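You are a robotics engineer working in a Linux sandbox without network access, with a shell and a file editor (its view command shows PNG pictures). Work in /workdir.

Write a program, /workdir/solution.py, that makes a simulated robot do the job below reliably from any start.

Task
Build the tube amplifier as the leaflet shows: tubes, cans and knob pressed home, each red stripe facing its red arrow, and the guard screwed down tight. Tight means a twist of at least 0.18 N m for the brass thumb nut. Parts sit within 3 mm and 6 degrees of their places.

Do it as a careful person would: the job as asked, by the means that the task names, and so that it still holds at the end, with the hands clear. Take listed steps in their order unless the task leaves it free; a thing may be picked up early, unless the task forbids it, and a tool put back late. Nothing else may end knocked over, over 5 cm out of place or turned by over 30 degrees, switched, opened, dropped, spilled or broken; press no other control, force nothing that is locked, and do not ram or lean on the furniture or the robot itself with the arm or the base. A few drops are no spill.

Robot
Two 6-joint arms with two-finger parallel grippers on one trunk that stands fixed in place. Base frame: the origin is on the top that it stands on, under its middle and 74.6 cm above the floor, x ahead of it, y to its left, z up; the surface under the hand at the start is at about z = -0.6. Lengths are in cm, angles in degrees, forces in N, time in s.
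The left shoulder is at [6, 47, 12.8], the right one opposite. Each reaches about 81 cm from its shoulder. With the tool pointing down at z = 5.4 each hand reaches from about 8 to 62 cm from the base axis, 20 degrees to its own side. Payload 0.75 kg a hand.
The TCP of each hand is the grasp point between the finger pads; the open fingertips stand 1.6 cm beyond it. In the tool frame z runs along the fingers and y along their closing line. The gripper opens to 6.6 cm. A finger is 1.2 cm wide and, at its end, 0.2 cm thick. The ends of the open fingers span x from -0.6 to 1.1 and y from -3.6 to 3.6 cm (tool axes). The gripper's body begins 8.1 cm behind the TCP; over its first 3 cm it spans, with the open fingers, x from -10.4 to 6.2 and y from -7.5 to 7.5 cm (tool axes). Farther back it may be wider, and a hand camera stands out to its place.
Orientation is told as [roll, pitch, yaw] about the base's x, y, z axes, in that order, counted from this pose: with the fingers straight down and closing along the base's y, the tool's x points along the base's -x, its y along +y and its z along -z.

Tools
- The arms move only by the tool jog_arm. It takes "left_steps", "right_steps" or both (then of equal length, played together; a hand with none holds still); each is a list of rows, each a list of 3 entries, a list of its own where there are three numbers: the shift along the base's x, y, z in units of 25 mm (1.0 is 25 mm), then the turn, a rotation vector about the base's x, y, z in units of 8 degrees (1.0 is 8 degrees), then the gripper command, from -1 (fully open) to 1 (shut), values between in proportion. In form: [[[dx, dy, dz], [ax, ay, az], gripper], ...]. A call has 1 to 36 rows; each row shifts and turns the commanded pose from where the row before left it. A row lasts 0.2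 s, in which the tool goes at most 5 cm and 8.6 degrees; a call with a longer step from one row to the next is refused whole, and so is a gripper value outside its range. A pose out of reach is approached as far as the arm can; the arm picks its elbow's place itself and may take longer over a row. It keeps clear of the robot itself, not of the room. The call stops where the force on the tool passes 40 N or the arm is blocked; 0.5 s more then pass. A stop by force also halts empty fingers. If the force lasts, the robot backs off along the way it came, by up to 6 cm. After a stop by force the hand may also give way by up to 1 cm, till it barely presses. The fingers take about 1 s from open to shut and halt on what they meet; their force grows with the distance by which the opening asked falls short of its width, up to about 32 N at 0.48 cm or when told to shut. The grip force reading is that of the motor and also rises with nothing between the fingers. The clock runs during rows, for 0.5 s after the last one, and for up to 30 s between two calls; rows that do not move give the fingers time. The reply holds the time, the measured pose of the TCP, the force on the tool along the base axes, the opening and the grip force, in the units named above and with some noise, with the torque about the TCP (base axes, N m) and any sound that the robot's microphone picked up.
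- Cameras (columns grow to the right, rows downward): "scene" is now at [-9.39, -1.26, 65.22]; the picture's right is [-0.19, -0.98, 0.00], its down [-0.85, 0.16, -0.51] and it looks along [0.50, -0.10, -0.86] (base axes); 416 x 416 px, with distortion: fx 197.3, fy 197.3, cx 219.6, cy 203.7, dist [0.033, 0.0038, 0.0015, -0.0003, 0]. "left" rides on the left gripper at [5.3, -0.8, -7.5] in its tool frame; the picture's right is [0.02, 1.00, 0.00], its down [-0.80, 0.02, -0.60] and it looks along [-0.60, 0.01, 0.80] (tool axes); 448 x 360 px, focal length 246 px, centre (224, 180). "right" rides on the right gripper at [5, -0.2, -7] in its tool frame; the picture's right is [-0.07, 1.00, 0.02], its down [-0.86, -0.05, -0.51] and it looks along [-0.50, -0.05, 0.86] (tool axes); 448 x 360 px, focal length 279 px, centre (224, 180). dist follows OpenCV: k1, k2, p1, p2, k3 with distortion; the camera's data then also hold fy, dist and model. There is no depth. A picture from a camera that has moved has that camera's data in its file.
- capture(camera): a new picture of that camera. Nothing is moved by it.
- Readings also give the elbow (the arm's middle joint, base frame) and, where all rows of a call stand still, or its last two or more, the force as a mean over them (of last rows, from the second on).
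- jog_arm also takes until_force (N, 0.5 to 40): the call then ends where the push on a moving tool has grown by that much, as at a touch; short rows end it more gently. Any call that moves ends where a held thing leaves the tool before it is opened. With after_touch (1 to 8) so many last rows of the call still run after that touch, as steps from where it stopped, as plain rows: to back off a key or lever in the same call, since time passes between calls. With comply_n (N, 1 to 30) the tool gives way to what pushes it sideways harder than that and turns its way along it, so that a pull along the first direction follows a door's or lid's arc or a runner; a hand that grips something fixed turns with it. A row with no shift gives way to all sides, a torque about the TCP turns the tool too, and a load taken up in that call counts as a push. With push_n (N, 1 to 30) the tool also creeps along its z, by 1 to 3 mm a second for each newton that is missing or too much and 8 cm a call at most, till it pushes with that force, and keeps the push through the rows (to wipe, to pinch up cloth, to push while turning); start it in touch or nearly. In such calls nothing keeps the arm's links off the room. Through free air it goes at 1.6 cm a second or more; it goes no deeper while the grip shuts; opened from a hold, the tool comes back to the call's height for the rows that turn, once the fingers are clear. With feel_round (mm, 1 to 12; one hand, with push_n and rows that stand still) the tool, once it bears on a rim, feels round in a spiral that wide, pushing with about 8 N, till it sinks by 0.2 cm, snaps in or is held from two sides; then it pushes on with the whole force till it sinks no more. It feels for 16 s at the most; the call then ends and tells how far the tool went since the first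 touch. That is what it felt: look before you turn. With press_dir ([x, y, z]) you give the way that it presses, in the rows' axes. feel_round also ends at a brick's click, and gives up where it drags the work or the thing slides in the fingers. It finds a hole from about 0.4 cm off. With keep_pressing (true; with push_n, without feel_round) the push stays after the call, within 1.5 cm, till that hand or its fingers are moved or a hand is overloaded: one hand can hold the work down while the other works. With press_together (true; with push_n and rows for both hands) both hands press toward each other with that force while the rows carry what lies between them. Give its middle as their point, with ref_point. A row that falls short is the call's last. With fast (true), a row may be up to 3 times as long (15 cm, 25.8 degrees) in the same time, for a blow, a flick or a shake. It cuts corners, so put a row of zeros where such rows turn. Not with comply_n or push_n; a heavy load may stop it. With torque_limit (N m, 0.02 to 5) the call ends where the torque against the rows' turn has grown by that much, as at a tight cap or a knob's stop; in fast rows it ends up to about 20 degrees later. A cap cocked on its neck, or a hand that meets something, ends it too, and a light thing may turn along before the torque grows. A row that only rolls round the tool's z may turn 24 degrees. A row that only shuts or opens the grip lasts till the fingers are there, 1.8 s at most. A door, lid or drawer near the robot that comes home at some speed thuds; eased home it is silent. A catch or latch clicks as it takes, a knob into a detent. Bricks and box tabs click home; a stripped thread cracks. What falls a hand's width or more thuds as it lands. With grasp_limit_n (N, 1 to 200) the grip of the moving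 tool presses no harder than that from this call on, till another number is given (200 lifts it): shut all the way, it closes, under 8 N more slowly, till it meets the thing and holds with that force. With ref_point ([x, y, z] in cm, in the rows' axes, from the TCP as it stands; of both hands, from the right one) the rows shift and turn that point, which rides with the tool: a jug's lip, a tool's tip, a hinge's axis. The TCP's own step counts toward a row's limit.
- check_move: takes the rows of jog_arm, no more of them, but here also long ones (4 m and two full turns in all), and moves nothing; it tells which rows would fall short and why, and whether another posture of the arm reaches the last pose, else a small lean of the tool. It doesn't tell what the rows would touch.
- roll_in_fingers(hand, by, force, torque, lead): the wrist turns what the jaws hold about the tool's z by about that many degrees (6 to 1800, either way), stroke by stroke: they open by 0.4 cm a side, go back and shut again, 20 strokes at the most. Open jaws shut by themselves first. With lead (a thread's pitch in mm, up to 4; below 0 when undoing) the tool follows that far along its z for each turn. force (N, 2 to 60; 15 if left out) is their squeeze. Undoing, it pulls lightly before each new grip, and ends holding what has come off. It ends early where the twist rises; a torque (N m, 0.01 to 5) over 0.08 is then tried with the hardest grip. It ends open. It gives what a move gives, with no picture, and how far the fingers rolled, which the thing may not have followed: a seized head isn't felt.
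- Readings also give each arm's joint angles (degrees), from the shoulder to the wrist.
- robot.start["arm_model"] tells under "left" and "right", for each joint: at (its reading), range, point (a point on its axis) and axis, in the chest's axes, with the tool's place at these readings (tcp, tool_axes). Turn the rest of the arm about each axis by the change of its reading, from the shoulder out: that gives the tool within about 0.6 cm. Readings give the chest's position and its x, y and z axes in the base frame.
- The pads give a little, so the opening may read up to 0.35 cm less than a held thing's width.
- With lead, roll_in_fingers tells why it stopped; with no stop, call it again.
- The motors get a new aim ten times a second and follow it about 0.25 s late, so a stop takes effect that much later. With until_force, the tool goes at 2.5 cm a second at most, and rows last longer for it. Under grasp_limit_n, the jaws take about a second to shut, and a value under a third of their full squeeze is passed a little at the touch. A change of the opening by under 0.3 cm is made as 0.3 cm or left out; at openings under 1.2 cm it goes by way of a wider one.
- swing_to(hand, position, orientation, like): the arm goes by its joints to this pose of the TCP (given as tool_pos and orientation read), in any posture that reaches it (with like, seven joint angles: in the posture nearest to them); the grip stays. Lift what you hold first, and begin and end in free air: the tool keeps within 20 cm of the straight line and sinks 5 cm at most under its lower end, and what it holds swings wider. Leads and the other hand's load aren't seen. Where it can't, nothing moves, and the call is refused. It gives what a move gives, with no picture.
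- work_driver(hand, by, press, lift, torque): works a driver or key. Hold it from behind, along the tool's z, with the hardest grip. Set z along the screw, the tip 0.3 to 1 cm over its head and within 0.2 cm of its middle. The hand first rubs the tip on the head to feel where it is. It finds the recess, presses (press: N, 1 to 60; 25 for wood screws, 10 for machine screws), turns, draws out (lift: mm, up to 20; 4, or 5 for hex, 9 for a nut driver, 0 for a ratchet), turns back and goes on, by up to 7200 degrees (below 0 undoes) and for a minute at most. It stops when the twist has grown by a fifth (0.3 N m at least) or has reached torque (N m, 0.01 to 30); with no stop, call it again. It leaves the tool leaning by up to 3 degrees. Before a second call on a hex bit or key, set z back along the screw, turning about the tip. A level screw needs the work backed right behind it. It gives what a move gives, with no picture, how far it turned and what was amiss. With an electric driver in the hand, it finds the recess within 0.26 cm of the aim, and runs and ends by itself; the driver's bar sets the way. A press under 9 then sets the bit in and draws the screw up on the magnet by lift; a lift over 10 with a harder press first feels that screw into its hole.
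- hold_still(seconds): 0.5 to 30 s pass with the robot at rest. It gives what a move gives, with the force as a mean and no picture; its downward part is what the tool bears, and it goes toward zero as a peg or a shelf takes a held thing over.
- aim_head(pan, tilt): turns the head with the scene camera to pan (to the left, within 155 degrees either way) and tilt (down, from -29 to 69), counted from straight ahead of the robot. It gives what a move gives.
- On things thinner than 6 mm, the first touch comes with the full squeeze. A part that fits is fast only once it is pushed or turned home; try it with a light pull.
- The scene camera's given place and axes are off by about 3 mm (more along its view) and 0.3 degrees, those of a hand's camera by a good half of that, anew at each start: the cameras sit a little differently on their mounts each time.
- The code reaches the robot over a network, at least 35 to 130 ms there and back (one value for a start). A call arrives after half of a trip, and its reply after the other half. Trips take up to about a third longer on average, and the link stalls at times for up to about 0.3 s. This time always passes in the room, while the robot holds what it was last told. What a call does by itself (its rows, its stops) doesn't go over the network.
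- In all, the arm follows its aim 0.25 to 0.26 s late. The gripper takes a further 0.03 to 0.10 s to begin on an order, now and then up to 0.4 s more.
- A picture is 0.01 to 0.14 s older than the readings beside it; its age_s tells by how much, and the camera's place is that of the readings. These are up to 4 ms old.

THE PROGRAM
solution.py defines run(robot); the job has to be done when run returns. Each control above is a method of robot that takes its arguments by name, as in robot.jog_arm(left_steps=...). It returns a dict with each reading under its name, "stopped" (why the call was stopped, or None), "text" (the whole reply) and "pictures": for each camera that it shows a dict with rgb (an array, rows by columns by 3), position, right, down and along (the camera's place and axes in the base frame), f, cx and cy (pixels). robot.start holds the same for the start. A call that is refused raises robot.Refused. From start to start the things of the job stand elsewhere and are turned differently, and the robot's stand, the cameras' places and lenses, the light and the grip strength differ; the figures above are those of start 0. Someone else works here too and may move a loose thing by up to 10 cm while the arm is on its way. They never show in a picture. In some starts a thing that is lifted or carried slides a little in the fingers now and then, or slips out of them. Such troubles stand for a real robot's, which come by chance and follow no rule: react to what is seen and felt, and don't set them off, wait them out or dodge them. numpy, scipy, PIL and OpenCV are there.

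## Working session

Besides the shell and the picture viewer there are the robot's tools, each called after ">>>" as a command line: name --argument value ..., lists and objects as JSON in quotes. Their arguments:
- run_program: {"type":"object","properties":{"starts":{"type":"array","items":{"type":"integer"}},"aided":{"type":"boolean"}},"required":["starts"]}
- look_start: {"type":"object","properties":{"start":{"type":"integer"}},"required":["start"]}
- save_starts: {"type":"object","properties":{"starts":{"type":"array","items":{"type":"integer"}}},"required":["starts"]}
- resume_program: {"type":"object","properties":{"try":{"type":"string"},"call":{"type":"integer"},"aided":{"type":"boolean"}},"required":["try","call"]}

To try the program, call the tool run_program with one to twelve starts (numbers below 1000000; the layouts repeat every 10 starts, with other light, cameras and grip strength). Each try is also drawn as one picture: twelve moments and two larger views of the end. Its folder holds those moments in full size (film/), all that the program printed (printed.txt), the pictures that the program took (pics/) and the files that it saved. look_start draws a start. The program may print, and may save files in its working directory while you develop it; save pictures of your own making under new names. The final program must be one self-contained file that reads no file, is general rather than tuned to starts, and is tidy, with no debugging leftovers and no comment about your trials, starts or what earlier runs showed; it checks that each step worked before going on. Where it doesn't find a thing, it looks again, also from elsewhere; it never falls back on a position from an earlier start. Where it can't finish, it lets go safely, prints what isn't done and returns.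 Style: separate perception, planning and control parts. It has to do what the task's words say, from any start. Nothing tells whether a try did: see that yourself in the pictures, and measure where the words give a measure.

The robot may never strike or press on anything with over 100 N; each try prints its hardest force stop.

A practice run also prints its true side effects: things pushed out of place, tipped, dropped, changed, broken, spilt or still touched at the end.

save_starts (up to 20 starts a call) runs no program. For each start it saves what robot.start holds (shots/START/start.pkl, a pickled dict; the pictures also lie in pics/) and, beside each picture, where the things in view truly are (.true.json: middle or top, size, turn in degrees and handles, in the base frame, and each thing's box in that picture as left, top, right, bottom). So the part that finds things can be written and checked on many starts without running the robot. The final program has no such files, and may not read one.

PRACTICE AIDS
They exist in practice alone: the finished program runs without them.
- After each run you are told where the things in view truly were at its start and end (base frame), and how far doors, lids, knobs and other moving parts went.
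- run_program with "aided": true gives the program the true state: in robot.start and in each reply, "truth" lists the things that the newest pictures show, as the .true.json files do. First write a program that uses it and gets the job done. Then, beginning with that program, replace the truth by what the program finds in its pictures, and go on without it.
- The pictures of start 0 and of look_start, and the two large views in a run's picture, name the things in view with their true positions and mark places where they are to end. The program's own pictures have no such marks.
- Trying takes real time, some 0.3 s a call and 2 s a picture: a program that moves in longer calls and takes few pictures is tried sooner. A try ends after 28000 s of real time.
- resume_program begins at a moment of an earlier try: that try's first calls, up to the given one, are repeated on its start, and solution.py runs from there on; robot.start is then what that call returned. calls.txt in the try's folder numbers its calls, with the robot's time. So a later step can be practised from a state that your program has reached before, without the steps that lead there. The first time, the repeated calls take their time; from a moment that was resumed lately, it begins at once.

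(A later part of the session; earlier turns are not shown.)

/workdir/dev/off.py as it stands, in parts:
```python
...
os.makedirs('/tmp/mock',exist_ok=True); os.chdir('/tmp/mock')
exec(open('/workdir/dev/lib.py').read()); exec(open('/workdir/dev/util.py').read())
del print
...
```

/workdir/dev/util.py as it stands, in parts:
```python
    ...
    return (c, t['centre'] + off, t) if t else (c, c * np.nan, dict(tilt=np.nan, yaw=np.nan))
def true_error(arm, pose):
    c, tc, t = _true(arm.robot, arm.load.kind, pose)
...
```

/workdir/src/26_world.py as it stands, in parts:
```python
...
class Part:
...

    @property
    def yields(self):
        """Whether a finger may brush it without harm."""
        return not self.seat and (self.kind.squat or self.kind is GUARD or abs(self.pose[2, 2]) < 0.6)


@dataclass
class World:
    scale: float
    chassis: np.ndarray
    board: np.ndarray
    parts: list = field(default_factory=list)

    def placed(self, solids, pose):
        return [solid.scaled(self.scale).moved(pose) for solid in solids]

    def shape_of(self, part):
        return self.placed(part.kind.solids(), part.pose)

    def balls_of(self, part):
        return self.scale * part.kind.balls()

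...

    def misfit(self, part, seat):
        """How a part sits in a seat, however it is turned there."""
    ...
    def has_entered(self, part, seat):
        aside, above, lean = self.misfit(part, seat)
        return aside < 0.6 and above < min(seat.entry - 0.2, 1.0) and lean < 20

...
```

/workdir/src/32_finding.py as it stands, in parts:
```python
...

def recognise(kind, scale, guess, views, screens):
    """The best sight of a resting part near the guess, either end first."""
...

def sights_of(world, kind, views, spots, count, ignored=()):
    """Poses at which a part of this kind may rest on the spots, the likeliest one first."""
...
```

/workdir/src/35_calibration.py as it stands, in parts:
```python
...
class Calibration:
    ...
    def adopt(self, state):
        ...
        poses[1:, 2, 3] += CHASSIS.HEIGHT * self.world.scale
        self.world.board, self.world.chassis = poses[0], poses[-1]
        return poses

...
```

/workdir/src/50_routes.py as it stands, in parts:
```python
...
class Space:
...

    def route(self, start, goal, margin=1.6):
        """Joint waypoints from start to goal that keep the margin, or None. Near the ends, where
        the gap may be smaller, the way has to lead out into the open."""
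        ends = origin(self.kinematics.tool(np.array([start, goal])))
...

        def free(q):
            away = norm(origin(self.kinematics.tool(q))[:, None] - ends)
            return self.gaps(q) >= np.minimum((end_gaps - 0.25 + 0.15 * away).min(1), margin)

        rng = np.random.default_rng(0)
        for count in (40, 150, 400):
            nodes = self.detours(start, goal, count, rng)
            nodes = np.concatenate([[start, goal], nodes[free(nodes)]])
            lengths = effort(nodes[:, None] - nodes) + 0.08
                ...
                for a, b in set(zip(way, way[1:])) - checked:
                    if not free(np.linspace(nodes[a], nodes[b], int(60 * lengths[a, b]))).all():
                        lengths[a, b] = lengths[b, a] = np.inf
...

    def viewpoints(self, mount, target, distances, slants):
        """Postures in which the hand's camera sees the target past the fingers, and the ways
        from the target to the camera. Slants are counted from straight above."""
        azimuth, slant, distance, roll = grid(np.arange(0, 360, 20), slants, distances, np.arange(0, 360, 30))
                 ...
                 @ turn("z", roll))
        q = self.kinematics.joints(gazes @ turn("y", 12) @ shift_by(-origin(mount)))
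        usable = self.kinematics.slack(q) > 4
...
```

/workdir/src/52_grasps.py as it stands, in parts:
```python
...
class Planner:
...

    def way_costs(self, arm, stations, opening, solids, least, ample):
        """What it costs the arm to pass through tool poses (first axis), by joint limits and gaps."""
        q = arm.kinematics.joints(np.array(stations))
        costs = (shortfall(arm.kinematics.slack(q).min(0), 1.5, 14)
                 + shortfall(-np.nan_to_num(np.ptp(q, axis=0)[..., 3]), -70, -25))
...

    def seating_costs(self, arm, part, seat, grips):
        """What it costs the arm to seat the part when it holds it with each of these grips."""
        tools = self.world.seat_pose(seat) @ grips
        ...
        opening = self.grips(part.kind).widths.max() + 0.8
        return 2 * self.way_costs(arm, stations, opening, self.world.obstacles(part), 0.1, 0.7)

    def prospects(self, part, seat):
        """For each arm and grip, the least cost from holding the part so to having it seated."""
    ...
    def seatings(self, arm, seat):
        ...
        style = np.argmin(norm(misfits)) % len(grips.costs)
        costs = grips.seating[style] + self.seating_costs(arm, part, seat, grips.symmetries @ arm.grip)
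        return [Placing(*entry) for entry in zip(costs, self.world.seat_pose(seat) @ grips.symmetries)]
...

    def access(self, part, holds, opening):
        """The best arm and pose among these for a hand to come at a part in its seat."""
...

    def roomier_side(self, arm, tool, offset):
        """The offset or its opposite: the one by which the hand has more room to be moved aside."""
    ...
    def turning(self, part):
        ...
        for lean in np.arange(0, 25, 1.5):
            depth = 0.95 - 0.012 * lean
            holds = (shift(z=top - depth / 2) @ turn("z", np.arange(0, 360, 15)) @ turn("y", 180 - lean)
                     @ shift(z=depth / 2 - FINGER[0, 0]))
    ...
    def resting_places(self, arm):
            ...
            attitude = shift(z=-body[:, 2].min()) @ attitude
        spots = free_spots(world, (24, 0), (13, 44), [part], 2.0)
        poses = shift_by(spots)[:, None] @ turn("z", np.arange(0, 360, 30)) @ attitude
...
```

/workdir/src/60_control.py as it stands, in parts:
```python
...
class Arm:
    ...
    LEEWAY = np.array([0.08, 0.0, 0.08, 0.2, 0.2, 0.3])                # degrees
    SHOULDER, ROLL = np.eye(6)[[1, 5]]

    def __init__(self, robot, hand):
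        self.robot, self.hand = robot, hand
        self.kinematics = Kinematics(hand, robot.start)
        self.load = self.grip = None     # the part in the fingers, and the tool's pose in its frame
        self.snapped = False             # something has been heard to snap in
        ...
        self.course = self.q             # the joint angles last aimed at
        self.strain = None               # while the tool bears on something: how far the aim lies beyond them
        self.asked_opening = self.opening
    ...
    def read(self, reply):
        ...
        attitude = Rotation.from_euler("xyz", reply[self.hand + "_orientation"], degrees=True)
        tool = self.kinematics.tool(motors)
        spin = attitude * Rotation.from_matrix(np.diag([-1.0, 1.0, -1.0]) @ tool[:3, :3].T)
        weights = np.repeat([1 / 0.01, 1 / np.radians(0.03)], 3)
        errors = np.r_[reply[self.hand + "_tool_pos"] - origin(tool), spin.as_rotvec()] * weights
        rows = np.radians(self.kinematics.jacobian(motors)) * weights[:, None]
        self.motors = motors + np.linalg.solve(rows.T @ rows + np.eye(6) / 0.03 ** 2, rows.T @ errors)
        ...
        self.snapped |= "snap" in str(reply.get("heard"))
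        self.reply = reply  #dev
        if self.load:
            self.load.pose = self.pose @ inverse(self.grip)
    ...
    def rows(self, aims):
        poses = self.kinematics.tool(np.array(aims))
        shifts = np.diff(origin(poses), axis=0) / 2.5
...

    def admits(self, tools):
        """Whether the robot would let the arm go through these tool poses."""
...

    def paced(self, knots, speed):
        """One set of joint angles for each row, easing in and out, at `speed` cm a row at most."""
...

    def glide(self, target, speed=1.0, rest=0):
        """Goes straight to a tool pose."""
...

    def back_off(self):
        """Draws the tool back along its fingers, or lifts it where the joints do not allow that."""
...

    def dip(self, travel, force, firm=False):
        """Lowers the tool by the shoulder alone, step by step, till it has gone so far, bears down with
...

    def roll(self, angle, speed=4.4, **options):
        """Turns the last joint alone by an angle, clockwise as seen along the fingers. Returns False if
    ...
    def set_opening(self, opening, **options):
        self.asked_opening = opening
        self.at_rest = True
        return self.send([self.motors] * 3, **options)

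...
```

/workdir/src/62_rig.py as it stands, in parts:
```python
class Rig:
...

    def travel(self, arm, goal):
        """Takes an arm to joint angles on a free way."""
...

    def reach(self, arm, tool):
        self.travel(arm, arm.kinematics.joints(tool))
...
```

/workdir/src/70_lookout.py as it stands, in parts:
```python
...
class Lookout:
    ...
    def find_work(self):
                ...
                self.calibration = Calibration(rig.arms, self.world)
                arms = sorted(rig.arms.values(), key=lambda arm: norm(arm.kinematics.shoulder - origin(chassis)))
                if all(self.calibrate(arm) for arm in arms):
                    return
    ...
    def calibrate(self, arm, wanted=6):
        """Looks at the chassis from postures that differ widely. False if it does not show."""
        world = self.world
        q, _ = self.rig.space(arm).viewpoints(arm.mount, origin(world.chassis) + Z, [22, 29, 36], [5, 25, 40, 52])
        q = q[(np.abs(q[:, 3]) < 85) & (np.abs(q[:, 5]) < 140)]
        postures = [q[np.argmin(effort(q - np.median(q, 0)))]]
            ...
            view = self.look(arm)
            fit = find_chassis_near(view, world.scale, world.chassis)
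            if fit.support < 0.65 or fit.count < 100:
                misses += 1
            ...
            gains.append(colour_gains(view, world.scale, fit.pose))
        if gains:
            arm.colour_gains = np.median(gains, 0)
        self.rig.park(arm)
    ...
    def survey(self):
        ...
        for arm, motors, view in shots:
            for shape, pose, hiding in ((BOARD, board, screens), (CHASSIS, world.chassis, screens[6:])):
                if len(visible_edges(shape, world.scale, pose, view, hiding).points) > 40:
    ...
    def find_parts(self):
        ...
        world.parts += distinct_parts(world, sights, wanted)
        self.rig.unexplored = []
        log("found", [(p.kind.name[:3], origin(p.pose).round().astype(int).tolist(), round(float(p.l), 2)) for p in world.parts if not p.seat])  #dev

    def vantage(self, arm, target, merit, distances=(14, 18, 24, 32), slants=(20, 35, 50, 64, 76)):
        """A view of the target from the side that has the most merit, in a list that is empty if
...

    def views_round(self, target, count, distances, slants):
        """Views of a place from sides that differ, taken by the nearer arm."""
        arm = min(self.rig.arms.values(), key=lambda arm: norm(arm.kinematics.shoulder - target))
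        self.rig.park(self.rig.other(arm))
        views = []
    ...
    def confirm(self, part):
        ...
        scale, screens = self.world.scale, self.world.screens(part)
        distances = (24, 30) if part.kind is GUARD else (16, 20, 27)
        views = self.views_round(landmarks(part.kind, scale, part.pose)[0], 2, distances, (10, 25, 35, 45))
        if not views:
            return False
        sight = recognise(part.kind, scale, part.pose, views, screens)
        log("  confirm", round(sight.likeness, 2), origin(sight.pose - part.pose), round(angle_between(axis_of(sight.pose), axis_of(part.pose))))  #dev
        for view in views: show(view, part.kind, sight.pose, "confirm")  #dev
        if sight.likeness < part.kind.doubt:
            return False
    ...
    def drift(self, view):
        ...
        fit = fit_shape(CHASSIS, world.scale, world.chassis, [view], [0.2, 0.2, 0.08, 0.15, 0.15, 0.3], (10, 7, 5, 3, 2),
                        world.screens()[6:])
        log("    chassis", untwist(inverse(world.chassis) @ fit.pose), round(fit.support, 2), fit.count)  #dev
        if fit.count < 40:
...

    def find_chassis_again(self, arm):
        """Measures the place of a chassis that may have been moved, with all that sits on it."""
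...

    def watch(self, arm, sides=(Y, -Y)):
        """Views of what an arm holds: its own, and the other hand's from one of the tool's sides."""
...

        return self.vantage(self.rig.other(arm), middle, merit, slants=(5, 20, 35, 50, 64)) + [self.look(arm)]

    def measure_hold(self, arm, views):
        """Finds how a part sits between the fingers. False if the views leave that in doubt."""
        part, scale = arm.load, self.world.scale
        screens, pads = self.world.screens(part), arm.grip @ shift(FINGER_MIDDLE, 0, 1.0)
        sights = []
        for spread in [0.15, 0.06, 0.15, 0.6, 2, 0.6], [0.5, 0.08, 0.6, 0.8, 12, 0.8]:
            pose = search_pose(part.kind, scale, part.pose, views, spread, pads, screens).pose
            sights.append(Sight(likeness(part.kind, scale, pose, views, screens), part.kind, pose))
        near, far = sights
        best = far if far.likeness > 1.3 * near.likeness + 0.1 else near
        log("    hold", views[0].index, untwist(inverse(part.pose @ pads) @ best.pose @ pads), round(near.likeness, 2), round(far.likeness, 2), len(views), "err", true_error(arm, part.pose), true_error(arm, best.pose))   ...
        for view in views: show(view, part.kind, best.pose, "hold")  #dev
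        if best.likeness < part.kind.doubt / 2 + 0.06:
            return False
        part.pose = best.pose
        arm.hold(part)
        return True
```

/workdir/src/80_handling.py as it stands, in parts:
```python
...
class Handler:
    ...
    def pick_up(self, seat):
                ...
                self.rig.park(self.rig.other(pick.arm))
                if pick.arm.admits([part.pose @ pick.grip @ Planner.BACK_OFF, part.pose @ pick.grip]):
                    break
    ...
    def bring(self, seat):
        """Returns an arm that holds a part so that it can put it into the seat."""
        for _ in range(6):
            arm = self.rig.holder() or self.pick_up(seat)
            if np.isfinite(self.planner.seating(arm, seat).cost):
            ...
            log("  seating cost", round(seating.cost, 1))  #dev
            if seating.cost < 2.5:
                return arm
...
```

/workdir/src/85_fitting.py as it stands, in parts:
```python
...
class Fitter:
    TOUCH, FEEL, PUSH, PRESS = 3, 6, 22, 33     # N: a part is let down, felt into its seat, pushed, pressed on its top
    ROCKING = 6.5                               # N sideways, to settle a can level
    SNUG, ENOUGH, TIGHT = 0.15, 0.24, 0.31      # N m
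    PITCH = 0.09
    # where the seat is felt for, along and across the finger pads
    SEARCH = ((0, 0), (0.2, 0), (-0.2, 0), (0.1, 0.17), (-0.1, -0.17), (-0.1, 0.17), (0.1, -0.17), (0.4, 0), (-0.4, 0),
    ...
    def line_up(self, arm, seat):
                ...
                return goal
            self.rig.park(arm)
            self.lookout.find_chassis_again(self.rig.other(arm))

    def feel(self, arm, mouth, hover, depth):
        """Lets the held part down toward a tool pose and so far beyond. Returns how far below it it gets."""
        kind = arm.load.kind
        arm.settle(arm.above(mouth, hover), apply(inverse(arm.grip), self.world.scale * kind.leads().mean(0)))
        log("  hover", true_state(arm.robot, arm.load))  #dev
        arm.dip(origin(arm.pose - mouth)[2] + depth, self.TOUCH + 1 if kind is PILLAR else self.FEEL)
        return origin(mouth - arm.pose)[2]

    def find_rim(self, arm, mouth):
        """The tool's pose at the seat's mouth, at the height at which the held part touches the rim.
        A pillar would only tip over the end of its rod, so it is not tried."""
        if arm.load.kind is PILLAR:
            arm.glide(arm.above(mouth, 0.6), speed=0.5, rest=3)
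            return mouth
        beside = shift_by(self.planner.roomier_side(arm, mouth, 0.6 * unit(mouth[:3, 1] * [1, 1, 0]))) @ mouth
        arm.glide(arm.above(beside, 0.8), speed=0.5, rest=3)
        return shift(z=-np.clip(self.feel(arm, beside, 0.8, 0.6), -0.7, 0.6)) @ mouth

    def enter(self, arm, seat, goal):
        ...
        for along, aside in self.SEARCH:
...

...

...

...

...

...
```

```bash
cd /workdir; cat runs/02[0-3]_*/log.txt | grep '^   #' | sed 's/^   # [0-9]* //; s/ [0-9]*\.[0-9] / /; s/[0-9.]\+/N/g' | cut -c1-190 | sort | uniq -c | sort -rn | head -14; cat dev/mock.py | head -48 | cut -c1-230
```

```text
     18 jog_arm left hand out of reach, approached as far as the arm can: row N (row N: the arm would meet the robot's body; short by N cm and N degrees)
      9 jog_arm stopped in row N (right hand): the force on the tool passed its limit at N N (the readings are from after the stop); the commanded pose is now the measured one
      6 jog_arm stopped in row N (right hand): the held thing left the tool; the commanded pose is now the measured one
      5 jog_arm stopped in row N (left hand): the force on the tool passed its limit at N N (the readings are from after the stop); the commanded pose is now the measured one
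      4 roll_in_fingers fingers rolled: N | strokes: N
      4 jog_arm heard: pop
      3 jog_arm stopped in row N (left hand): the held thing left the tool; the commanded pose is now the measured one
      2 jog_arm stopped in row N (right hand): the torque grew by the amount asked; the commanded pose is now the measured one
      1 jog_arm stopped in row N (left hand): the torque grew by the amount asked; the commanded pose is now the measured one
      1 jog_arm heard: thud
      1 jog_arm heard: pop | stopped in row N (left hand): the force on the tool passed its limit at N N (the readings are from after the stop); the commanded pose is now the measured one
import sys,os,pickle,time,traceback
os.makedirs('/tmp/mock',exist_ok=True); os.chdir('/tmp/mock')
exec(open('/workdir/solution.py').read())
VERB=len(sys.argv)>2; LINES=[]
def log(*a): LINES.append(' '.join(map(str,a)))
def show(*a): pass
def keep(*a,**k): return 0
true_state=true_error=lambda *a:''
KINDS={k.name:k for k in (CAN,LARGE_TUBE,SMALL_TUBE,KNOB,PILLAR,NUT,GUARD)}
class Fake:
    class Refused(Exception): pass
    def __init__(s):
        s.start=pickle.load(open('/workdir/shots/0/start.pkl','rb')); s.n=0; s.clock=0; s.truth=[]; s.turns=0; s.ch=dict(yaw=0); s.g={}
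        s.k={h:Kinematics(h,s.start) for h in HANDS}; s.pose={h:s.k[h].tool(PARKED) for h in HANDS}; s.open={h:6.6 for h in HANDS}
        s.start.update(s.reply())
    def reply(s,**kw):
        r=dict(stopped=None,text='',pictures=s.start['pictures']); s.n+=1
        for h in HANDS:
            q=s.k[h].joints(s.pose[h]); assert np.isfinite(q).all()
            r.update({h+'_joint angles':np.insert(q,2,0),h+'_tool_pos':origin(s.pose[h]).copy(),h+'_orientation':Rotation.from_matrix(s.pose[h][:3,:3]@np.diag([-1,1,-1])).as_euler('xyz',degrees=True),h+'_opening':s.open[h],h+'_ft_
        r.update(kw); return r
    def jog_arm(s,**kw):
        for h in HANDS:
            for d,a,g in kw.get(h+'_steps',[]):
                assert norm(np.array(d))<=2 and norm(np.array(a))<=1.075
                p=s.pose[h]; p[:3,3]+=2.5*np.array(d); p[:3,:3]=Rotation.from_rotvec(8*np.array(a),degrees=True).as_matrix()@p[:3,:3]; s.clock+=.2
                near=[2*q.kind.solids()[0].half[1]*s.W.scale-.2 for q in s.W.parts if s.W.shape_of(q)[0].distance(apply(p,[.3,0,1.0]))<.45]
                if g!=s.g.get(h): s.open[h]=max([(1-g)*3.3]+near[:1]); s.g[h]=g
        s.clock=round(s.clock+.6,1)
        if 'torque_limit' in kw:
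            s.turns+=1
            if s.turns%9==0: return s.reply(stopped='torque')
        return s.reply()
    def __getattr__(s,n): return lambda **k: s.reply()
Arm.aim=lambda s,q,sense:q-s.kinematics.offset
_dip,_roll=Arm.dip,Arm.roll
def dip(s,travel,force,firm=False):
    L=sys._getframe(1).f_locals
    h=_dip(s,travel-(.6 if L.get('hover')==.8 else 0 if 'hover' in L else 1.1 if 'narrow' in L else .5),force,firm); s.snapped=force>30; return h
Arm.dip=dip; Arm.twist=lambda s:.7
recognise=lambda kind,scale,guess,*a:Sight(1.0,kind,guess)
search_pose=lambda kind,scale,guess,*a:Fit(guess,None,1,100)
likeness=lambda *a:1.0
Lookout.drift=lambda s,v:np.eye(4)
def read_stripe(s,part,views):
    if not part.kind.keyed: return 0.0
    if not hasattr(part,'stripe'): part.stripe=RNG.uniform(-180,180)
    p=part.pose@turn('z',part.stripe); sq=max([unit((v.eye-origin(p))@p[:3,:2])[0] for v in views if v.sees(apply(p,STRIPE)).any()]+[0])
```

```bash
cd /workdir; cp -r src /tmp/src_ctx7; python3 - <<'E'
import sys; sys.path.insert(0,'/workdir/dev'); from ed import *
f='src/60_control.py'
sub(f,'''        self.kinematics = Kinematics(hand, robot.start)
''','''        self.kinematics = Kinematics(hand, robot.start)     # as calibrated
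        self.nominal = Kinematics(hand, robot.start)        # as the robot itself reckons
''','''        self.strain = None               # while''','''        self.command = self.motors       # the motors' present aim
        self.strain = None               # while''',
'''    SHOULDER, ROLL = np.eye(6)[[1, 5]]
''','''    SHOULDER, ROLL = np.eye(6)[[1, 5]]
    FINGERS_DOWN = np.diag([-1.0, 1.0, -1.0])
''',
'''        tool = self.kinematics.tool(motors)
        spin = attitude * Rotation.from_matrix(np.diag([-1.0, 1.0, -1.0]) @ tool[:3, :3].T)''','''        tool = self.nominal.tool(motors)
        spin = attitude * Rotation.from_matrix(self.FINGERS_DOWN @ tool[:3, :3].T)''',
'np.radians(self.kinematics.jacobian(motors)) * weights','np.radians(self.nominal.jacobian(motors)) * weights',
'poses = self.kinematics.tool(np.array(aims))','poses = self.nominal.tool(aims)')
cut(f,'    def admits(self','    def paced(','''    def admits(self, waypoints):
        """Whether the robot would let the arm go through these joint waypoints."""
        path = self.paced(np.array([self.q, *waypoints]), 3.5)
        path = path[np.linspace(0, len(path) - 1, min(len(path), 30)).round().astype(int)]
        rows = self.rows(np.array([self.command, *self.aim(path, 0)]))
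        return "fall short" not in self.robot.check_move(**{self.hand + "_steps": rows})["text"]

    def anchor(self):
        """Gives the motors their aim afresh, so that it is known exactly. Only then can one joint be
        turned far without stirring the others."""
        command = self.aim(self.q, self.sense)
        tool = self.nominal.tool(command)
        angles = Rotation.from_matrix(tool[:3, :3] @ self.FINGERS_DOWN).as_euler("xyz", degrees=True)
        self.read(self.robot.swing_to(hand=self.hand, position=origin(tool).tolist(), orientation=angles.tolist(),
                                      like=np.insert(command, 2, 0).tolist()))
        log("    anchor", self.command - command, self.aim(self.q, self.sense) - command)  #dev
        self.command = command

    def send(self, aims, **options):
        """Moves the motors' aim as from the first of these through the others. Returns False if the
        robot cut the move short."""
        aims = np.array(aims) + np.clip(self.command - aims[0], -3, 3)
        rows = []
        for step, spin, grip in self.rows(aims):
            pieces = int(max(norm(step) / 1.9, norm(spin) / 1.03)) + 1
            rows += [[np.divide(step, pieces).tolist(), np.divide(spin, pieces).tolist(), grip]] * pieces
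        self.command = aims[-1]
        for first in range(0, len(rows), 36):
            reply = self.robot.jog_arm(**{self.hand + "_steps": rows[first:first + 36]}, **options)
            self.read(reply)
            if self.hindrance:
                return False
        return True

''')
sub(f,'''        self.reply = reply  #dev
''','''        self.hindrance = reply["stopped"] or ("out of reach" if "out of reach" in reply["text"] else "")
        if self.hindrance:
            self.command, self.course, self.sense = self.motors, self.q, np.zeros(6)
            self.strain = self.motors - self.aim(self.q, 0)
        self.reply = reply  #dev
''',
'''        self.asked_opening = opening
        self.at_rest = True
        return self.send([self.motors] * 3, **options)''','''        self.asked_opening = opening
        self.at_rest = True
        return self.send([self.command] * 3, **options)''')
cut(f,'    def glide(self','    def back_off','''    @property
    def startled(self):
        """Whether the last move was cut short only because empty fingers lost touch with something."""
        return "left the tool" in str(self.hindrance)

    def glide(self, target, speed=1.0, rest=0):
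        """Goes straight to a tool pose."""
        for _ in range(3):
            self.relax()
            step = untwist(inverse(self.pose) @ target)
            count = int(np.ceil(max(norm(step[:3]), norm(step[3:]) / 3) + 1e-6))
            path = self.kinematics.joints(self.pose @ twist(np.outer(np.arange(1, count + 1) / count, step)))
            if self.kinematics.slack(path).min() < -3 or np.abs(np.diff([self.q, *path], axis=0)).max() > 40:
                break
            if self.follow(path, speed, rest):
                return
            if not self.startled:
                break
        raise Setback(f"the {self.hand} arm could not go straight to its goal")

''')
cut(f,'    def dip(self','    def roll(self','''    def dip(self, travel, force, line=None):
        """Lowers the tool by the shoulder alone, step by step, till it has gone so far, bears down with
        the force, or something snaps in; it then goes on bearing down. Given the joint angles of a line
        to keep to, the other joints are steered there under the load, which is eased while they stray."""
        self.relax()
        start, floor = self.q, origin(self.pose)[2] - travel
        jacobian = self.kinematics.jacobian(start)
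        give = -jacobian[2] / 100 / self.STIFFNESS     # degrees for a newton
        stride = (self.lifted(start, -0.25) - start)[1] / give[1]
        aimed, push, astray, idle, stay, arrived = 0.0, 0.0, 0.0, None, np.zeros(6), travel < 0.1 or self.snapped
        trace = []  #dev
        top = self.pose  #dev
        for _ in range(32):
            if arrived and astray < 0.15:
                break
            step = 0.0 if arrived else min(stride + 0.3 * push, force - push + 1.0, 6.0 if line is None else 3.5)
            aimed += step * (np.clip((0.27 - astray) / 0.13, -1, 1) if push > 8 else 1)
            strain = (stay + 0.85 * give * push) * (1 - self.SHOULDER)
            if not self.follow([start + self.SHOULDER * give * aimed], 0.3, 2, strain):
                break
            went = (self.q - start)[1] / give[1]
            if idle is None and went > 0.2 * stride:
                idle = np.clip(aimed - went, -self.DRAG, self.DRAG)
            push = max(aimed - went - (self.DRAG if idle is None else idle), 0.0)
            arrived = arrived or origin(self.pose)[2] < floor + 0.1 or push >= force or self.snapped
            if line is not None and (push > 3 or arrived):
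                miss = (line - self.q) * (1 - self.SHOULDER)
                stay = np.clip(stay + 0.7 * (miss - np.clip(miss, -self.LEEWAY, self.LEEWAY)), -2.5, 2.5)
                astray = norm(jacobian[:2] @ np.radians(miss))
            trace.append(f"{push:.0f}:{100 * origin(top - self.pose)[2]:.0f}/{100 * astray:.0f}")  #dev
        log("    dip", *trace[-14:], "snap" * self.snapped, "i", idle and round(idle), np.round(self.reply[self.hand + "_force"]))  #dev

''')
f='src/62_rig.py'
cut(f,'    def travel(','    def reach(','''    def way_to(self, arm, goal):
        """Joint waypoints to the goal that are free and that the robot admits, or None."""
        space = self.space(arm)
        for stations in ([arm.q, goal], [arm.q, PARKED, goal]):
            legs = [space.route(start, end) for start, end in zip(stations, stations[1:])]
            if any(leg is None for leg in legs):
                break
            if arm.admits(np.concatenate(legs)):
                return np.concatenate(legs)
        return None

    def travel(self, arm, *goals):
        """Takes an arm to the first of these sets of joint angles to which there is a way."""
        for _ in range(3):
            way = next((way for goal in goals if (way := self.way_to(arm, goal)) is not None), None)
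            if way is None:
                raise Setback(f"the {arm.hand} arm found no free way")
            if arm.follow(way, rest=3) and np.abs(arm.q - way[-1]).max() < 3:
                return
            if arm.hindrance and not arm.startled:
                break
        raise Setback(f"the {arm.hand} arm was held up on its way")

''')
f='src/50_routes.py'
sub(f,'''    def route(self, start, goal, margin=1.6):
        """Joint waypoints from start to goal that keep the margin, or None. Near the ends, where
        the gap may be smaller, the way has to lead out into the open."""''','''    def route(self, start, goal):
        """Joint waypoints from start to goal that keep as wide a margin as can be, or None. Near the
        ends, where the gap may be smaller, the way has to lead out into the open."""''',
'''        def free(q):''','''        def free(q, margin):''',
'(end_gaps - 0.25 + 0.15 * away)','(end_gaps - 0.25 + 0.1 * margin * away)',
'for count in (40, 150, 400):','for count, margin in ((40, 1.6), (150, 1.6), (300, 0.9), (400, 0.5)):',
'nodes[free(nodes)]','nodes[free(nodes, margin)]','int(60 * lengths[a, b]))).all()','int(60 * lengths[a, b])), margin).all()',
'''    def viewpoints(self, mount, target, distances, slants):
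        """Postures in which the hand's camera sees the target past the fingers, and the ways
        from the target to the camera. Slants are counted from straight above."""''','''    def viewpoints(self, mount, target, distances, slants, squint=12):
        """Postures in which the hand's camera sees the target past the fingers, and the ways from the
        target to the camera. Slants are counted from straight above, the squint from the fingers' direction."""''',
'turn("y", 12) @','turn("y", squint) @')
f='src/70_lookout.py'
cut(f,'    def vantage(','    def views_round','''    def vantage(self, arm, target, merit, distances, slants):
        """A view of the target from the side that has the most merit, in a list that is empty if
        the arm cannot get one."""
        arm.asked_opening = FULL_OPENING
        q, ways = self.rig.space(arm).viewpoints(arm.mount, target, distances, slants, squint=20)
        costs = (0.25 * effort(q - arm.q) + 0.25 * effort(q - PARKED) + norm(ways) / 14 - merit(unit(ways))
                 + 0.5 * shortfall(arm.kinematics.slack(q), 0, 15))
        try:
            self.rig.travel(arm, *q[np.argsort(costs)[:60:12]])
        except Setback as setback:
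            log("  no vantage", setback)  #dev
            print(f"A view was left out: {setback}")
            return []
        return [self.look(arm)]

    def free_arms(self, target):
        """The arms that hold nothing, the one nearest to the target first."""
        return sorted((arm for arm in self.rig.arms.values() if not arm.load),
                      key=lambda arm: norm(arm.kinematics.shoulder - target))

''')
sub(f,'''        arm = min(self.rig.arms.values(), key=lambda arm: norm(arm.kinematics.shoulder - target))
''','''        arm = self.free_arms(target)[0]
''','''                arms = sorted(rig.arms.values(), key=lambda arm: norm(arm.kinematics.shoulder - origin(chassis)))
                if all(self.calibrate(arm) for arm in arms):''','''                if all(self.calibrate(arm) for arm in self.free_arms(origin(chassis))):''',
'fit = find_chassis_near(view, world.scale, world.chassis)','fit = find_chassis_near(view, world.scale, world.chassis, world.shapes())',
'fit.count < 100:','fit.count < (60 if world.parts else 100):',
'''        if gains:
            arm.colour''','''        if gains and not world.parts:
            arm.colour''',
'''        world = self.world
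        q, _ = self.rig.space(arm)''','''        world = self.world
        self.rig.park(self.rig.other(arm))
        q, _ = self.rig.space(arm)''',
'(CHASSIS, world.chassis, screens[6:])','(CHASSIS, world.chassis, world.shapes())',
'world.screens()[6:])','world.shapes())',
'''        distances = (24, 30) if part.kind is GUARD else (16, 20, 27)
''','''        distances = (24, 30) if part.kind is GUARD else np.array([0, 4, 11]) + max(16, 2.2 * part.kind.length)
''',
'sight = recognise(part.kind, scale, part.pose, views, screens)','sight = recognise(part.kind, scale, part.pose, views, screens, reversal=0.7)',
'        if sight.likeness < part.kind.doubt:','        if sight.likeness < part.kind.doubt * (0.55 if part.seat else 1):',
'''        return self.vantage(self.rig.other(arm), middle, merit, slants=(5, 20, 35, 50, 64)) + [self.look(arm)]''',
'''        return self.vantage(self.rig.other(arm), middle, merit, (16, 20, 25, 32), (5, 20, 35, 50, 64)) + [self.look(arm)]''')
cut(f,'    def find_chassis_again','    def watch(','''    def check_chassis(self):
        """Looks whether the chassis is still in its place, and measures it anew if not."""
        world = self.world
        corners = apply(world.chassis, patch([-10, 10], [-6, 6], 0, ()))
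        for view in self.views_round(origin(world.chassis) + Z, 1, (27, 33), (5, 20, 32)):
            drift = self.drift(view)
            if drift is None or norm((apply(drift, corners) - corners)[:, :2]).max() > 0.2:
                self.find_chassis_again()

    def find_chassis_again(self):
        """Measures the place of a chassis that has been moved, with all that sits on it."""
        world, before = self.world, self.world.chassis
        self.calibration.add_place(before)
        nearest, *others = self.free_arms(origin(before))
        if not self.calibrate(nearest, 3):
            self.calibration.add_place(rough_poses(self.overview(), CHASSIS, world.scale, origin(before), (13, 13), 10)[0])
            if not self.calibrate(nearest, 3):
                self.calibration.add_place(before)
                raise Setback("the chassis was not found again")
        for arm in others:
            self.calibrate(arm, 2)
        log("  chassis again", untwist(inverse(before) @ world.chassis), true_chassis(self.rig.robot))  #dev

''')
cut(f,'    def measure_hold(',None,'''    def measure_hold(self, arm, views):
        """Finds how a part sits between the fingers. False if the views leave that in doubt."""
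        part, scale = arm.load, self.world.scale
        screens, pads = self.world.screens(part), arm.pose @ shift(FINGER_MIDDLE, 0, 1.0)
        slight, wide = [0.15, 0.06, 0.15, 0.6, 2, 0.6], [0.5, 0.08, 0.6, 0.8, 12, 0.8]

        def sight(guess, spread):
            pose = search_pose(part.kind, scale, guess, views, spread, inverse(guess) @ pads, screens).pose
            return Sight(likeness(part.kind, scale, pose, views, screens), part.kind, pose)

        best = sight(part.pose, slight)
        scores = [round(best.likeness, 2)]  #dev
        for guess in either_end(part.kind, scale, part.pose)[:2 if part.kind.pins else 1]:
            other = sight(guess, wide)
            scores.append(round(other.likeness, 2))  #dev
            if other.likeness > 1.4 * best.likeness + 0.1:
                best = other
        log("    hold", views[0].index, untwist(inverse(pads) @ best.pose @ inverse(part.pose) @ pads), *scores, len(views), "err", true_error(arm, part.pose), true_error(arm, best.pose))  #dev
        for view in views: show(view, part.kind, best.pose, "hold")  #dev
        if best.likeness < part.kind.doubt / 2 + 0.06:
            return False
        part.oriented &= axis_of(best.pose) @ axis_of(part.pose) > 0
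        part.pose = best.pose
        arm.hold(part)
        return True

    def follow_nut(self, arm, part):
        """Finds a nut on its rod from the hand that turns it. False if it does not show."""
        view = self.look(arm)
        fit = search_pose(part.kind, self.world.scale, part.pose, [view], [0.2, 0.2, 0.1, 0.5, 0.5, 0.01], np.eye(4))
        log("    nut", origin(fit.pose - part.pose), round(fit.support, 2), fit.count, origin(fit.pose - self.world.seat_pose(part.seat)))  #dev
        show(view, part.kind, fit.pose, "nut")  #dev
        if fit.support > 0.4:
            part.pose = shift_by(origin(fit.pose))
        return fit.support > 0.4
''')
f='src/32_finding.py'
cut(f,'def recognise(','def sights_of','''def either_end(kind, scale, pose):
    """A part's pose, and the one in which it takes up the same room the other way round."""
    body = kind.solids()[0].scaled(scale).pose
    return pose @ body @ turn("x", [0, 180]) @ inverse(body)


def recognise(kind, scale, guess, views, screens, reversal=1.0):
    """The best sight of a resting part near the guess. `reversal` weighs that it lies the other way round."""
    lying = abs(guess[2, 2]) < 0.6
    spread = [1, 0.5, 0.4, 1, 2, 3] if kind is GUARD else [0.35, 0.35, 0.6 if lying else 0.25, 8, 8, 0.01]
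    sights = []
    for start in either_end(kind, scale, guess)[:2 if lying else 1]:
        pose = search_pose(kind, scale, start, views, spread, kind.solids()[0].scaled(scale).pose, screens).pose
        sights.append(Sight(likeness(kind, scale, pose, views, screens), kind, pose))
    return sights[-1] if reversal * sights[-1].likeness > sights[0].likeness else sights[0]


''')
f='src/35_calibration.py'
sub(f,'''        self.world.board, self.world.chassis = poses[0], poses[-1]
''','''        self.world.board = poses[0]
        self.world.move_chassis(poses[-1])
''')
f='src/26_world.py'
sub(f,'''    def misfit(self''','''    def move_chassis(self, pose):
        for part in self.parts:
            if part.seat:
                part.pose = pose @ inverse(self.chassis) @ part.pose
        self.chassis = pose

    def misfit(self''','aside < 0.6 and','aside < 0.85 and')
f='src/52_grasps.py'
sub(f,'''    def way_costs(self, arm, stations, opening, solids, least, ample):
        """What it costs the arm to pass through tool poses (first axis), by joint limits and gaps."""''','''    def way_costs(self, arm, stations, opening, solids, least, ample, slack=1.5):
        """What it costs the arm to pass through tool poses (first axis), by gaps and by joint limits."""''',
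'.min(0), 1.5, 14)','.min(0), slack, 14)',
'''    def seating_costs(self, arm, part, seat, grips):
        """What it costs the arm to seat the part when it holds it with each of these grips."""''','''    def seating_costs(self, arm, part, seat, grips, gap=0.1, slack=4.0):
        """What it costs the arm to seat the part when it holds it with each of these grips. The usual
        least gap and slack leave room for a grip that turns out a little otherwise."""''',
'''opening, self.world.obstacles(part), 0.1, 0.7)

    def prospects''','''opening, self.world.obstacles(part), gap, 0.7, slack)

    def prospects''',
'grips.symmetries @ arm.grip)','grips.symmetries @ arm.grip, -0.15, -1.0)',
'free_spots(world, (24, 0), (13, 44), [part], 2.0)','free_spots(world, (29, 0), (12, 44), [part], 2.0)',
'''            depth = 0.95 - 0.012 * lean
''','''            depth = 1.0 - 0.012 * lean
''')
f='src/80_handling.py'
sub(f,'''                if pick.arm.admits([part.pose @ pick.grip @ Planner.BACK_OFF, part.pose @ pick.grip]):''',
'''                if pick.arm.admits(pick.arm.kinematics.joints(part.pose @ pick.grip @ [Planner.BACK_OFF, np.eye(4)])):''',
'''        for _ in range(6):
            arm = self.rig.holder()''','''        for regrips in range(6):
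            arm = self.rig.holder()''','if seating.cost < 2.5:','if seating.cost < 2.5 + regrips ** 2:')
f='src/85_fitting.py'
cut(f,'    TOUCH, FEEL','    SNUG','''    TOUCH, FEEL, PRESS = 3, 6, 33               # N: a part is let down, felt into its seat, pressed on its top
    PUSH, SLIPPERY_PUSH = 22, 13                # N with a part between the fingers, and with a can
''')
sub(f,'''            self.rig.park(arm)
            self.lookout.find_chassis_again(self.rig.other(arm))''','''            self.lookout.check_chassis()''')
cut(f,'    def feel(','    def secure(','''    def feel(self, arm, mouth, hover, depth):
        """Lets the held part down toward a pose and so far beyond. Returns how far below it it gets."""
        part = arm.load
        arm.settle(arm.above(mouth @ arm.grip, hover), apply(inverse(arm.grip), self.world.scale * part.kind.leads().mean(0)))
        log("  hover", true_state(arm.robot, part))  #dev
        arm.dip(origin(arm.pose - mouth @ arm.grip)[2] + depth, self.TOUCH if part.kind is PILLAR else self.FEEL)
        return origin(mouth @ arm.grip - arm.pose)[2]

    def find_rim(self, arm, mouth):
        """The held part's pose at the seat's mouth, at the height at which it touches the rim.
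        A pillar would only tip over the end of its rod, so it is not tried."""
        tool = mouth @ arm.grip
        if arm.load.kind is PILLAR:
            arm.glide(arm.above(tool, 0.6), speed=0.5, rest=3)
            return mouth
        beside = shift_by(self.planner.roomier_side(arm, tool, 0.6 * unit(tool[:3, 1] * [1, 1, 0])))
        arm.glide(arm.above(beside @ tool, 0.8), speed=0.5, rest=3)
        depth = self.feel(arm, beside @ mouth, 0.8, 0.7)
        return shift(z=-max(depth, -0.7)) @ mouth if depth < 0.55 else mouth

    def enter(self, arm, seat, goal):
        """Feels for the place where the held part goes deeper than the seat's rim; returns the way there
        from where the seat was thought to be."""
        mouth = self.find_rim(arm, shift(z=self.world.scale * seat.entry) @ goal)
        across = unit(arm.pose[:3, 1] * [1, 1, 0])
        log("  rim", rel(arm, goal)[:3], true_state(arm.robot, arm.load))  #dev
        for along, aside in self.SEARCH:
            offset = shift_by(along * np.cross(across, Z) + aside * across)
            if arm.snapped:
                return offset
            arm.rise(origin(mouth - arm.load.pose)[2] + 0.55)
            entered = self.feel(arm, offset @ mouth, 0.5, seat.play + 0.2) > max(seat.play - 0.35, seat.play / 2)
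            log("  felt", entered, rel(arm, goal)[:3], true_state(arm.robot, arm.load))  #dev
            if seat.kind is PILLAR:
                entered &= self.is_round_rod(arm, goal)
            if entered:
                self.rig.park(self.rig.other(arm))
                return offset
        raise Setback(f"the {seat.name} did not go in")

    def is_round_rod(self, arm, goal):
        """Looks how the held pillar has turned between the fingers, and whether its foot is still at the rod."""
        arm.relax()
        self.lookout.measure_hold(arm, self.lookout.watch(arm))
        return norm(origin(arm.load.pose - goal)[:2]) < 0.6

    def insert(self, arm, seat):
        """Puts the held part into its seat and lets go of it."""
        part, goal = arm.load, self.line_up(arm, seat)
        arm.snapped = False
        try:
            felt = self.enter(arm, seat, goal) @ goal
            if origin(part.pose - goal)[2] > 2:
                arm.glide(shift(z=0.9) @ felt @ arm.grip, speed=0.7, rest=2)
        except Setback:
            if arm.load:
                arm.glide(shift(z=seat.entry + 1.5 - origin(part.pose - goal)[2]) @ arm.pose, speed=0.7, rest=2)
            raise
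        if seat.fastening == "press":
            arm.dip(origin(part.pose - goal)[2] + 0.5, self.SLIPPERY_PUSH if part.kind is CAN else self.PUSH, arm.q)
        elif seat.fastening == "rest":
            arm.dip(origin(part.pose - goal)[2] + 0.5, self.TOUCH)
        log("  pushed", rel(arm, goal)[:3], true_state(arm.robot, part))  #dev
        part.seat, part.snapped, part.pose = seat, arm.snapped, goal
        arm.load, arm.snapped = None, False
        self.handler.let_go(arm)
        log("  released", true_state(arm.robot, part))  #dev

''')
cut(f,'    def press_home(','    def tighten(','''    def press_home(self, part):
        """True once the part has snapped in, or is seen to be home after the hardest press. A can may
        snap in askew, so it is looked at as well."""
        for _ in range(3):
            if part.snapped and part.kind is not CAN or self.rests_well(part) and part.snapped:
                return True
            self.press_top(part)
        return self.rests_well(part, 0.6 if part.snapped else 0.25)

    def press_top(self, part):
        """Presses on the middle of a part's top with the fingertips, and brings it upright under the load."""
        _, _, arm, grip, opening = self.planner.pressing(part)
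        leaning = shift_by(self.world.scale * part.kind.length * axis_of(part.pose) * [1, 1, 0])
        tool = shift(z=0.4) @ self.world.seat_pose(part.seat) @ grip
        log("  top", arm.hand, desc(grip), origin(leaning))  #dev
        self.rig.park(self.rig.other(arm))
        arm.set_opening(opening)
        self.rig.reach(arm, tool @ shift(z=-2.0))
        tool = self.as_seen(arm, tool)
        arm.glide(arm.above(leaning @ tool, 0.9), speed=0.4, rest=3)
        arm.settle(arm.above(leaning @ tool, 0.9), FINGER[0, 0] * Z, tolerance=0.08)
        arm.dip(2.2, self.PUSH if part.snapped else self.PRESS, arm.kinematics.joints(tool))
        part.snapped, arm.snapped = part.snapped or arm.snapped, False
        arm.back_off()
        log("  pressed", true_state(arm.robot, part))  #dev

    def as_seen(self, arm, tool):
        """A tool pose at the chassis, moved to where this hand's camera shows the chassis to be."""
        drift = self.lookout.drift(self.lookout.look(arm))
        return tool if drift is None else shift_by(origin(drift @ tool - tool) * [1, 1, 0]) @ tool

    def straddle(self, arm, part, tool):
        """Centres the open fingers on a nut. `tool` is their pose round it, were it just in its seat."""
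        self.lookout.follow_nut(arm, part)
        tool = shift_by(origin(part.pose - self.world.seat_pose(part.seat)) * [1, 1, 0]) @ tool
        tool = tool @ turn("z", heading((inverse(tool) @ arm.pose)[:3, 0]))
        if norm(origin(tool - arm.pose)) > 1:
            arm.glide(tool, speed=0.5, rest=3)
            return self.straddle(arm, part, tool)
        arm.settle(tool, (FINGER[0, 0] - 0.6) * Z, tolerance=0.07)

''')
E
sed -n '/def screw_down/,$p' src/85_fitting.py | head -3
```

```text
    def screw_down(self, part):
        """Runs a nut down its rod, stroke by stroke. True once it has proved tight under two grips in a row."""
        turning = self.planner.turning(part)
```

```bash
cd /workdir; python3 - <<'E'
import sys; sys.path.insert(0,'/workdir/dev'); from ed import *
f='src/85_fitting.py'
cut(f,'    def straddle(','    def tighten(','''    def round_nut(self, arm, part, tool):
        """The tool's pose round a nut as it is now seen. `tool` is that pose for the nut in its seat."""
        self.lookout.follow_nut(arm, part)
        tool = shift_by(origin(part.pose - self.world.seat_pose(part.seat)) * [1, 1, 0]) @ tool
        return tool @ turn("z", heading((inverse(tool) @ arm.pose)[:3, 0]))

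''')
cut(f,'    def screw_down(',None,'''    def screw_down(self, part):
        """Runs a nut down its rod, stroke by stroke. True once it has proved tight under two grips in a row."""
        _, arm, way, opening = self.planner.turning(part)
        span, proofs = abs(way[-1, 5] - way[0, 5]), 0
        tool = arm.kinematics.tool(way[len(way) // 2]) @ shift(-FINGER_MIDDLE * (1 - span / 300))
        log("  screw", arm.hand, span, round(angle_between(axis_of(tool), -Z)), way[0].round())  #dev
        part.pose = shift(z=part.seat.entry - part.seat.play - 0.2) @ self.world.seat_pose(part.seat)
        self.rig.park(self.rig.other(arm))
        arm.set_opening(opening)
        self.rig.reach(arm, arm.above(tool, 2.8))
        arm.anchor()
        arm.glide(self.round_nut(arm, part, tool), speed=0.5, rest=3)
        for _ in range(int(self.MOST_TURNS * 360 / span) + 3):
            arm.roll(arm.kinematics.side * (way[0, 5] - arm.q[5]))
            arm.relax()
            hold = self.round_nut(arm, part, tool)
            arm.settle(hold, (FINGER[0, 0] - 0.6) * Z, tolerance=0.07)
            if norm(origin(arm.pose - hold)) > 0.45:
                log("    skipped", origin(arm.pose - hold))  #dev
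                continue
            before = origin(arm.pose - hold) @ hold[:3, :3]  #dev
            arm.set_opening(0.0)
            if arm.opening < 1.5:
                break
            shut, q = origin(arm.pose - hold) @ hold[:3, :3], arm.q  #dev
            if proofs or not arm.roll(span, speed=2.2, torque_limit=self.SNUG):
                proofs = proofs + 1 if self.tighten(arm) else 0
            log("    turn", round(arm.twist(), 2), before, shut, origin(arm.pose - hold) @ hold[:3, :3], (arm.q - q)[:5].round(1), true_state(arm.robot, part))  #dev
            arm.relax()
            arm.set_opening(opening)
            if proofs == 2:
                break
        arm.set_opening(opening)
        arm.rise(3.0)
        log("  screwed", true_state(arm.robot, part))  #dev
        return proofs == 2 and self.rests_well(part, 0.4)
''')
sub(f,'    PITCH = 0.09\n','    MOST_TURNS = 10\n')
f='src/52_grasps.py'
cut(f,'    def access(','    def roomier_side','''    def pressing(self, part):
        """The best arm and pose for pressing on a part in its seat. A tube's dome is taken between the
        fingertips; on a flat top their lowest corners bear, on a line through its middle."""
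        domed = bool(part.kind.wires)
        top, opening = self.world.scale * (part.kind.length - 0.15 * domed) * Z, 0.8 if domed else 1.3
        holds = np.concatenate([turn("z", np.arange(0, 360, 15)) @ grip_pose(top, lean, 0)
                                @ shift(-0.1 - (0 if domed else 0.5 * np.sign(lean))) for lean in range(-30, 31, 5)])
        stations = [self.world.seat_pose(part.seat) @ holds @ shift(z=-back) for back in (0, 1.5, 3.5)]
        options = []
        for arm in self.arms:
            outward = unit((origin(part.pose) - arm.kinematics.shoulder) * [1, 1, 0])
            costs = (2 * self.way_costs(arm, stations, opening, self.world.obstacles(part), 0.1, 0.7)
                     + (angle_between(axis_of(stations[0]), -Z) / 18) ** 2 + 0.4 * (stations[0][:, :3, 1] @ outward) ** 2)
            options.append(Pick(costs.min(), part, arm, holds[np.argmin(costs)], opening))
        return cheapest(options)

''')
f='src/90_assembly.py'
cut(f,'    def fill(','    def withdraw(','''    def fill(self, seat):
        """Gets a part into this seat and, if it can, home there, recovering from setbacks."""
        TAG[0] = seat.name; log("==", seat.name, self.rig.robot.n, self.rig.robot.clock, len(_SHOWN))  #dev
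        doubtful = None
        for attempt in range(self.ATTEMPTS):
            try:
                self.lookout.check_chassis()
                if doubtful:
                    self.trace(doubtful, seat)
                    doubtful = None
                if attempt in (2, 4):
                    self.handler.empty_hands()
                if not self.world.occupant(seat):
                    self.fitter.insert(self.handler.bring(seat), seat)
                return self.fitter.secure(self.world.occupant(seat))
            except self.mishaps as mishap:
                print(f"{seat.name}: {mishap}")
                log("SETBACK", self.rig.robot.n, len(_SHOWN), mishap, [f.name for f in traceback.extract_tb(mishap.__traceback__)][1:])  #dev
                doubtful = getattr(mishap, "part", None) or doubtful
        if not self.world.occupant(seat):
            raise Setback(f"the {seat.name} could not be fitted")

    def trace(self, part, seat):
        """Finds out what has become of a part that was meant for the seat."""
        world, last_known = self.world, part.pose
        if part not in world.parts:
            return
        if norm(origin(last_known - world.seat_pose(seat))[:2]) < 6:
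            part.seat, part.pose = seat, shift(z=0.3) @ world.seat_pose(seat)
            if self.lookout.confirm(part) and world.has_entered(part, seat):
                return
        part.seat, part.pose = None, last_known
        self.lookout.search_near(part)

''')
sub('dev/util.py','def true_error(','''def true_chassis(robot):
    W = RIG[0].world; ch = true_things(robot, 'amplifier chassis')
    if ch: robot.ch = ch[0]
    return f"C{robot.ch['centre'][:2]} {robot.ch['yaw']} W{origin(W.chassis).round(1)} {heading(W.chassis[:3, 0]):.1f}"
def true_error(''')
sub('src/70_lookout.py','round(fit.support, 2), fit.count)  #dev','round(fit.support, 2), fit.count, true_chassis(self.rig.robot))  #dev',
'        self.rig.unexplored = []\n','        self.rig.unexplored = []\n        log("cal", *[np.r_[untwist(a.kinematics.foot)[3:5], a.kinematics.offset].round(1) for a in self.rig.arms.values()], np.sqrt((self.calibration.misfit ** 2).mean()).round(2), true_chassis(self.rig.robot))  #dev\n')
sub('dev/mock.py','def dip(s,travel,force,firm=False):','def dip(s,travel,force,firm=None):')
E
sed -n 49,69p dev/mock.py | cut -c1-250; ./build.sh dev/util.py dev/e13.py; cd dev; OMP_NUM_THREADS=1 timeout 550 python3 mock.py 0,8 2>&1 | tail -20 | cut -c1-600
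```

```text
    if sq>.2: part.pose,part.stripe,part.oriented=p,0,True
    return sq
Lookout.read_stripe=read_stripe
for n in map(int,sys.argv[1].split(',')):
    RNG=np.random.default_rng(n); t0=time.time(); LINES.clear()
    sc,ch,bd,P=pickle.load(open(f'/workdir/dev/world{n%10}.pkl','rb')); W=World(sc,ch,bd,[Part(KINDS[k],p) for k,p in P])
    R=Fake(); R.W=W; A=Assembly(R)
    def find_work(s): s.world=s.rig.world=W
    Lookout.find_work=find_work; Lookout.find_parts=lambda s:None
    out=f'{n}:'
    try:
        A.prepare(); A.ATTEMPTS=2
        for seat in SEATS:
            k=len(LINES)
            try: A.fill(seat)
            except Setback as e: A.withdraw()
            new=[l.split() for l in LINES[k:]]
            out+=' '+seat.name[:2]+''.join({'pick':'P'+l[1],'pass':'H','set':'D','hold':'.','SETBACK':'\n   !'+' '.join(l[3:])+'\n','straddle':f'S{l[1:4]}'}.get(l[0],'') for l in new if len(l)>1)
        A.withdraw()
    except Exception: out+=traceback.format_exc()[-700:]
    sys.stdout.write(out+f' | {R.n} {R.clock:.0f} cpu {time.time()-t0:.0f}\n'); open(f'/tmp/mock/log{n}.txt','w').write('\n'.join(LINES))
    try: A.fill(seat)
         ~~~~~~^^^^^^
  File "<string>", line 2751, in fill
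  File "<string>", line 2488, in bring
  File "<string>", line 2416, in pick_up
  File "<string>", line 2398, in choose
  File "<string>", line 2217, in confirm
TypeError: <lambda>() got an unexpected keyword argument 'reversal'
 | 12 12 cpu 2
8:Traceback (most recent call last):
  File "/workdir/dev/mock.py", line 63, in <module>
    try: A.fill(seat)
         ~~~~~~^^^^^^
  File "<string>", line 2751, in fill
  File "<string>", line 2488, in bring
  File "<string>", line 2416, in pick_up
  File "<string>", line 2398, in choose
  File "<string>", line 2217, in confirm
TypeError: <lambda>() got an unexpected keyword argument 'reversal'
 | 12 10 cpu 1
```

```bash
cd /workdir; python3 - <<'E'
import sys; sys.path.insert(0,'/workdir/dev'); from ed import *
sub('src/90_assembly.py','''            part.seat, part.pose = seat, shift(z=0.3) @ world.seat_pose(seat)
            if self.lookout.confirm(part) and world.has_entered(part, seat):
                return
        part.seat, part.pose = None, last_known''','''            part.pose = shift(z=0.3) @ world.seat_pose(seat)
            if self.lookout.confirm(part) and world.has_entered(part, seat):
                part.seat = seat
                return
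        part.seat, part.snapped, part.pose = None, False, last_known''')
sub('dev/mock.py','guess,*a:Sight(1.0','guess,*a,**k:Sight(1.0','true_state=true_error=','true_chassis=true_state=true_error=',"'straddle':f'S{l[1:4]}'","'screw':f'S{l[1:4]}'")
E
./build.sh dev/util.py dev/e13.py; cd dev; (OMP_NUM_THREADS=1 timeout 560 python3 mock.py 0,1,2,3,4 > /tmp/m1.txt 2>&1 & OMP_NUM_THREADS=1 timeout 560 python3 mock.py 8,5,6,7,9 >/tmp/m2.txt 2>&1; wait); cat /tmp/m1.txt /tmp/m2.txt | tr -d "'" | tail -24 | cut -c1-300
```

```text
   !the thumb nut by V1 is not home [secure]
 thP1.6..S[left, 270.0, 5]
   !the thumb nut by V4 is not home [secure]
S[left, 270.0, 5]
   !the thumb nut by V4 is not home [secure]
 | 1263 2210 cpu 35
7: caP3.5H.. caP5.0H.. laP0.4.. laP4.6H.. smP3.0H.. smP3.3H.. knP2.5.. piP2.7H... piP0.8.. guP2.0.. thP1.1..S[left, 270.0, 0]
   !the thumb nut by V1 is not home [secure]
S[left, 270.0, 0]
   !the thumb nut by V1 is not home [secure]
 thP1.5..S[right, 270.0, 3]
   !the thumb nut by V4 is not home [secure]
S[right, 270.0, 3]
   !the thumb nut by V4 is not home [secure]
 | 1170 2066 cpu 33
9: caP4.9H.. caP3.8H.. laP3.6H... laP9.2H... smP3.0H.. smP3.0H.. knP1.0.. piP1.5.. piP0.8.. guP0.5.. thP3.1DP1.2..S[left, 270.0, 0]
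   !the thumb nut by V1 is not home [secure]
S[left, 270.0, 0]
   !the thumb nut by V1 is not home [secure]
 thP1.1..S[right, 270.0, 0]
   !the thumb nut by V4 is not home [secure]
S[right, 270.0, 0]
   !the thumb nut by V4 is not home [secure]
 | 1207 2084 cpu 32
```

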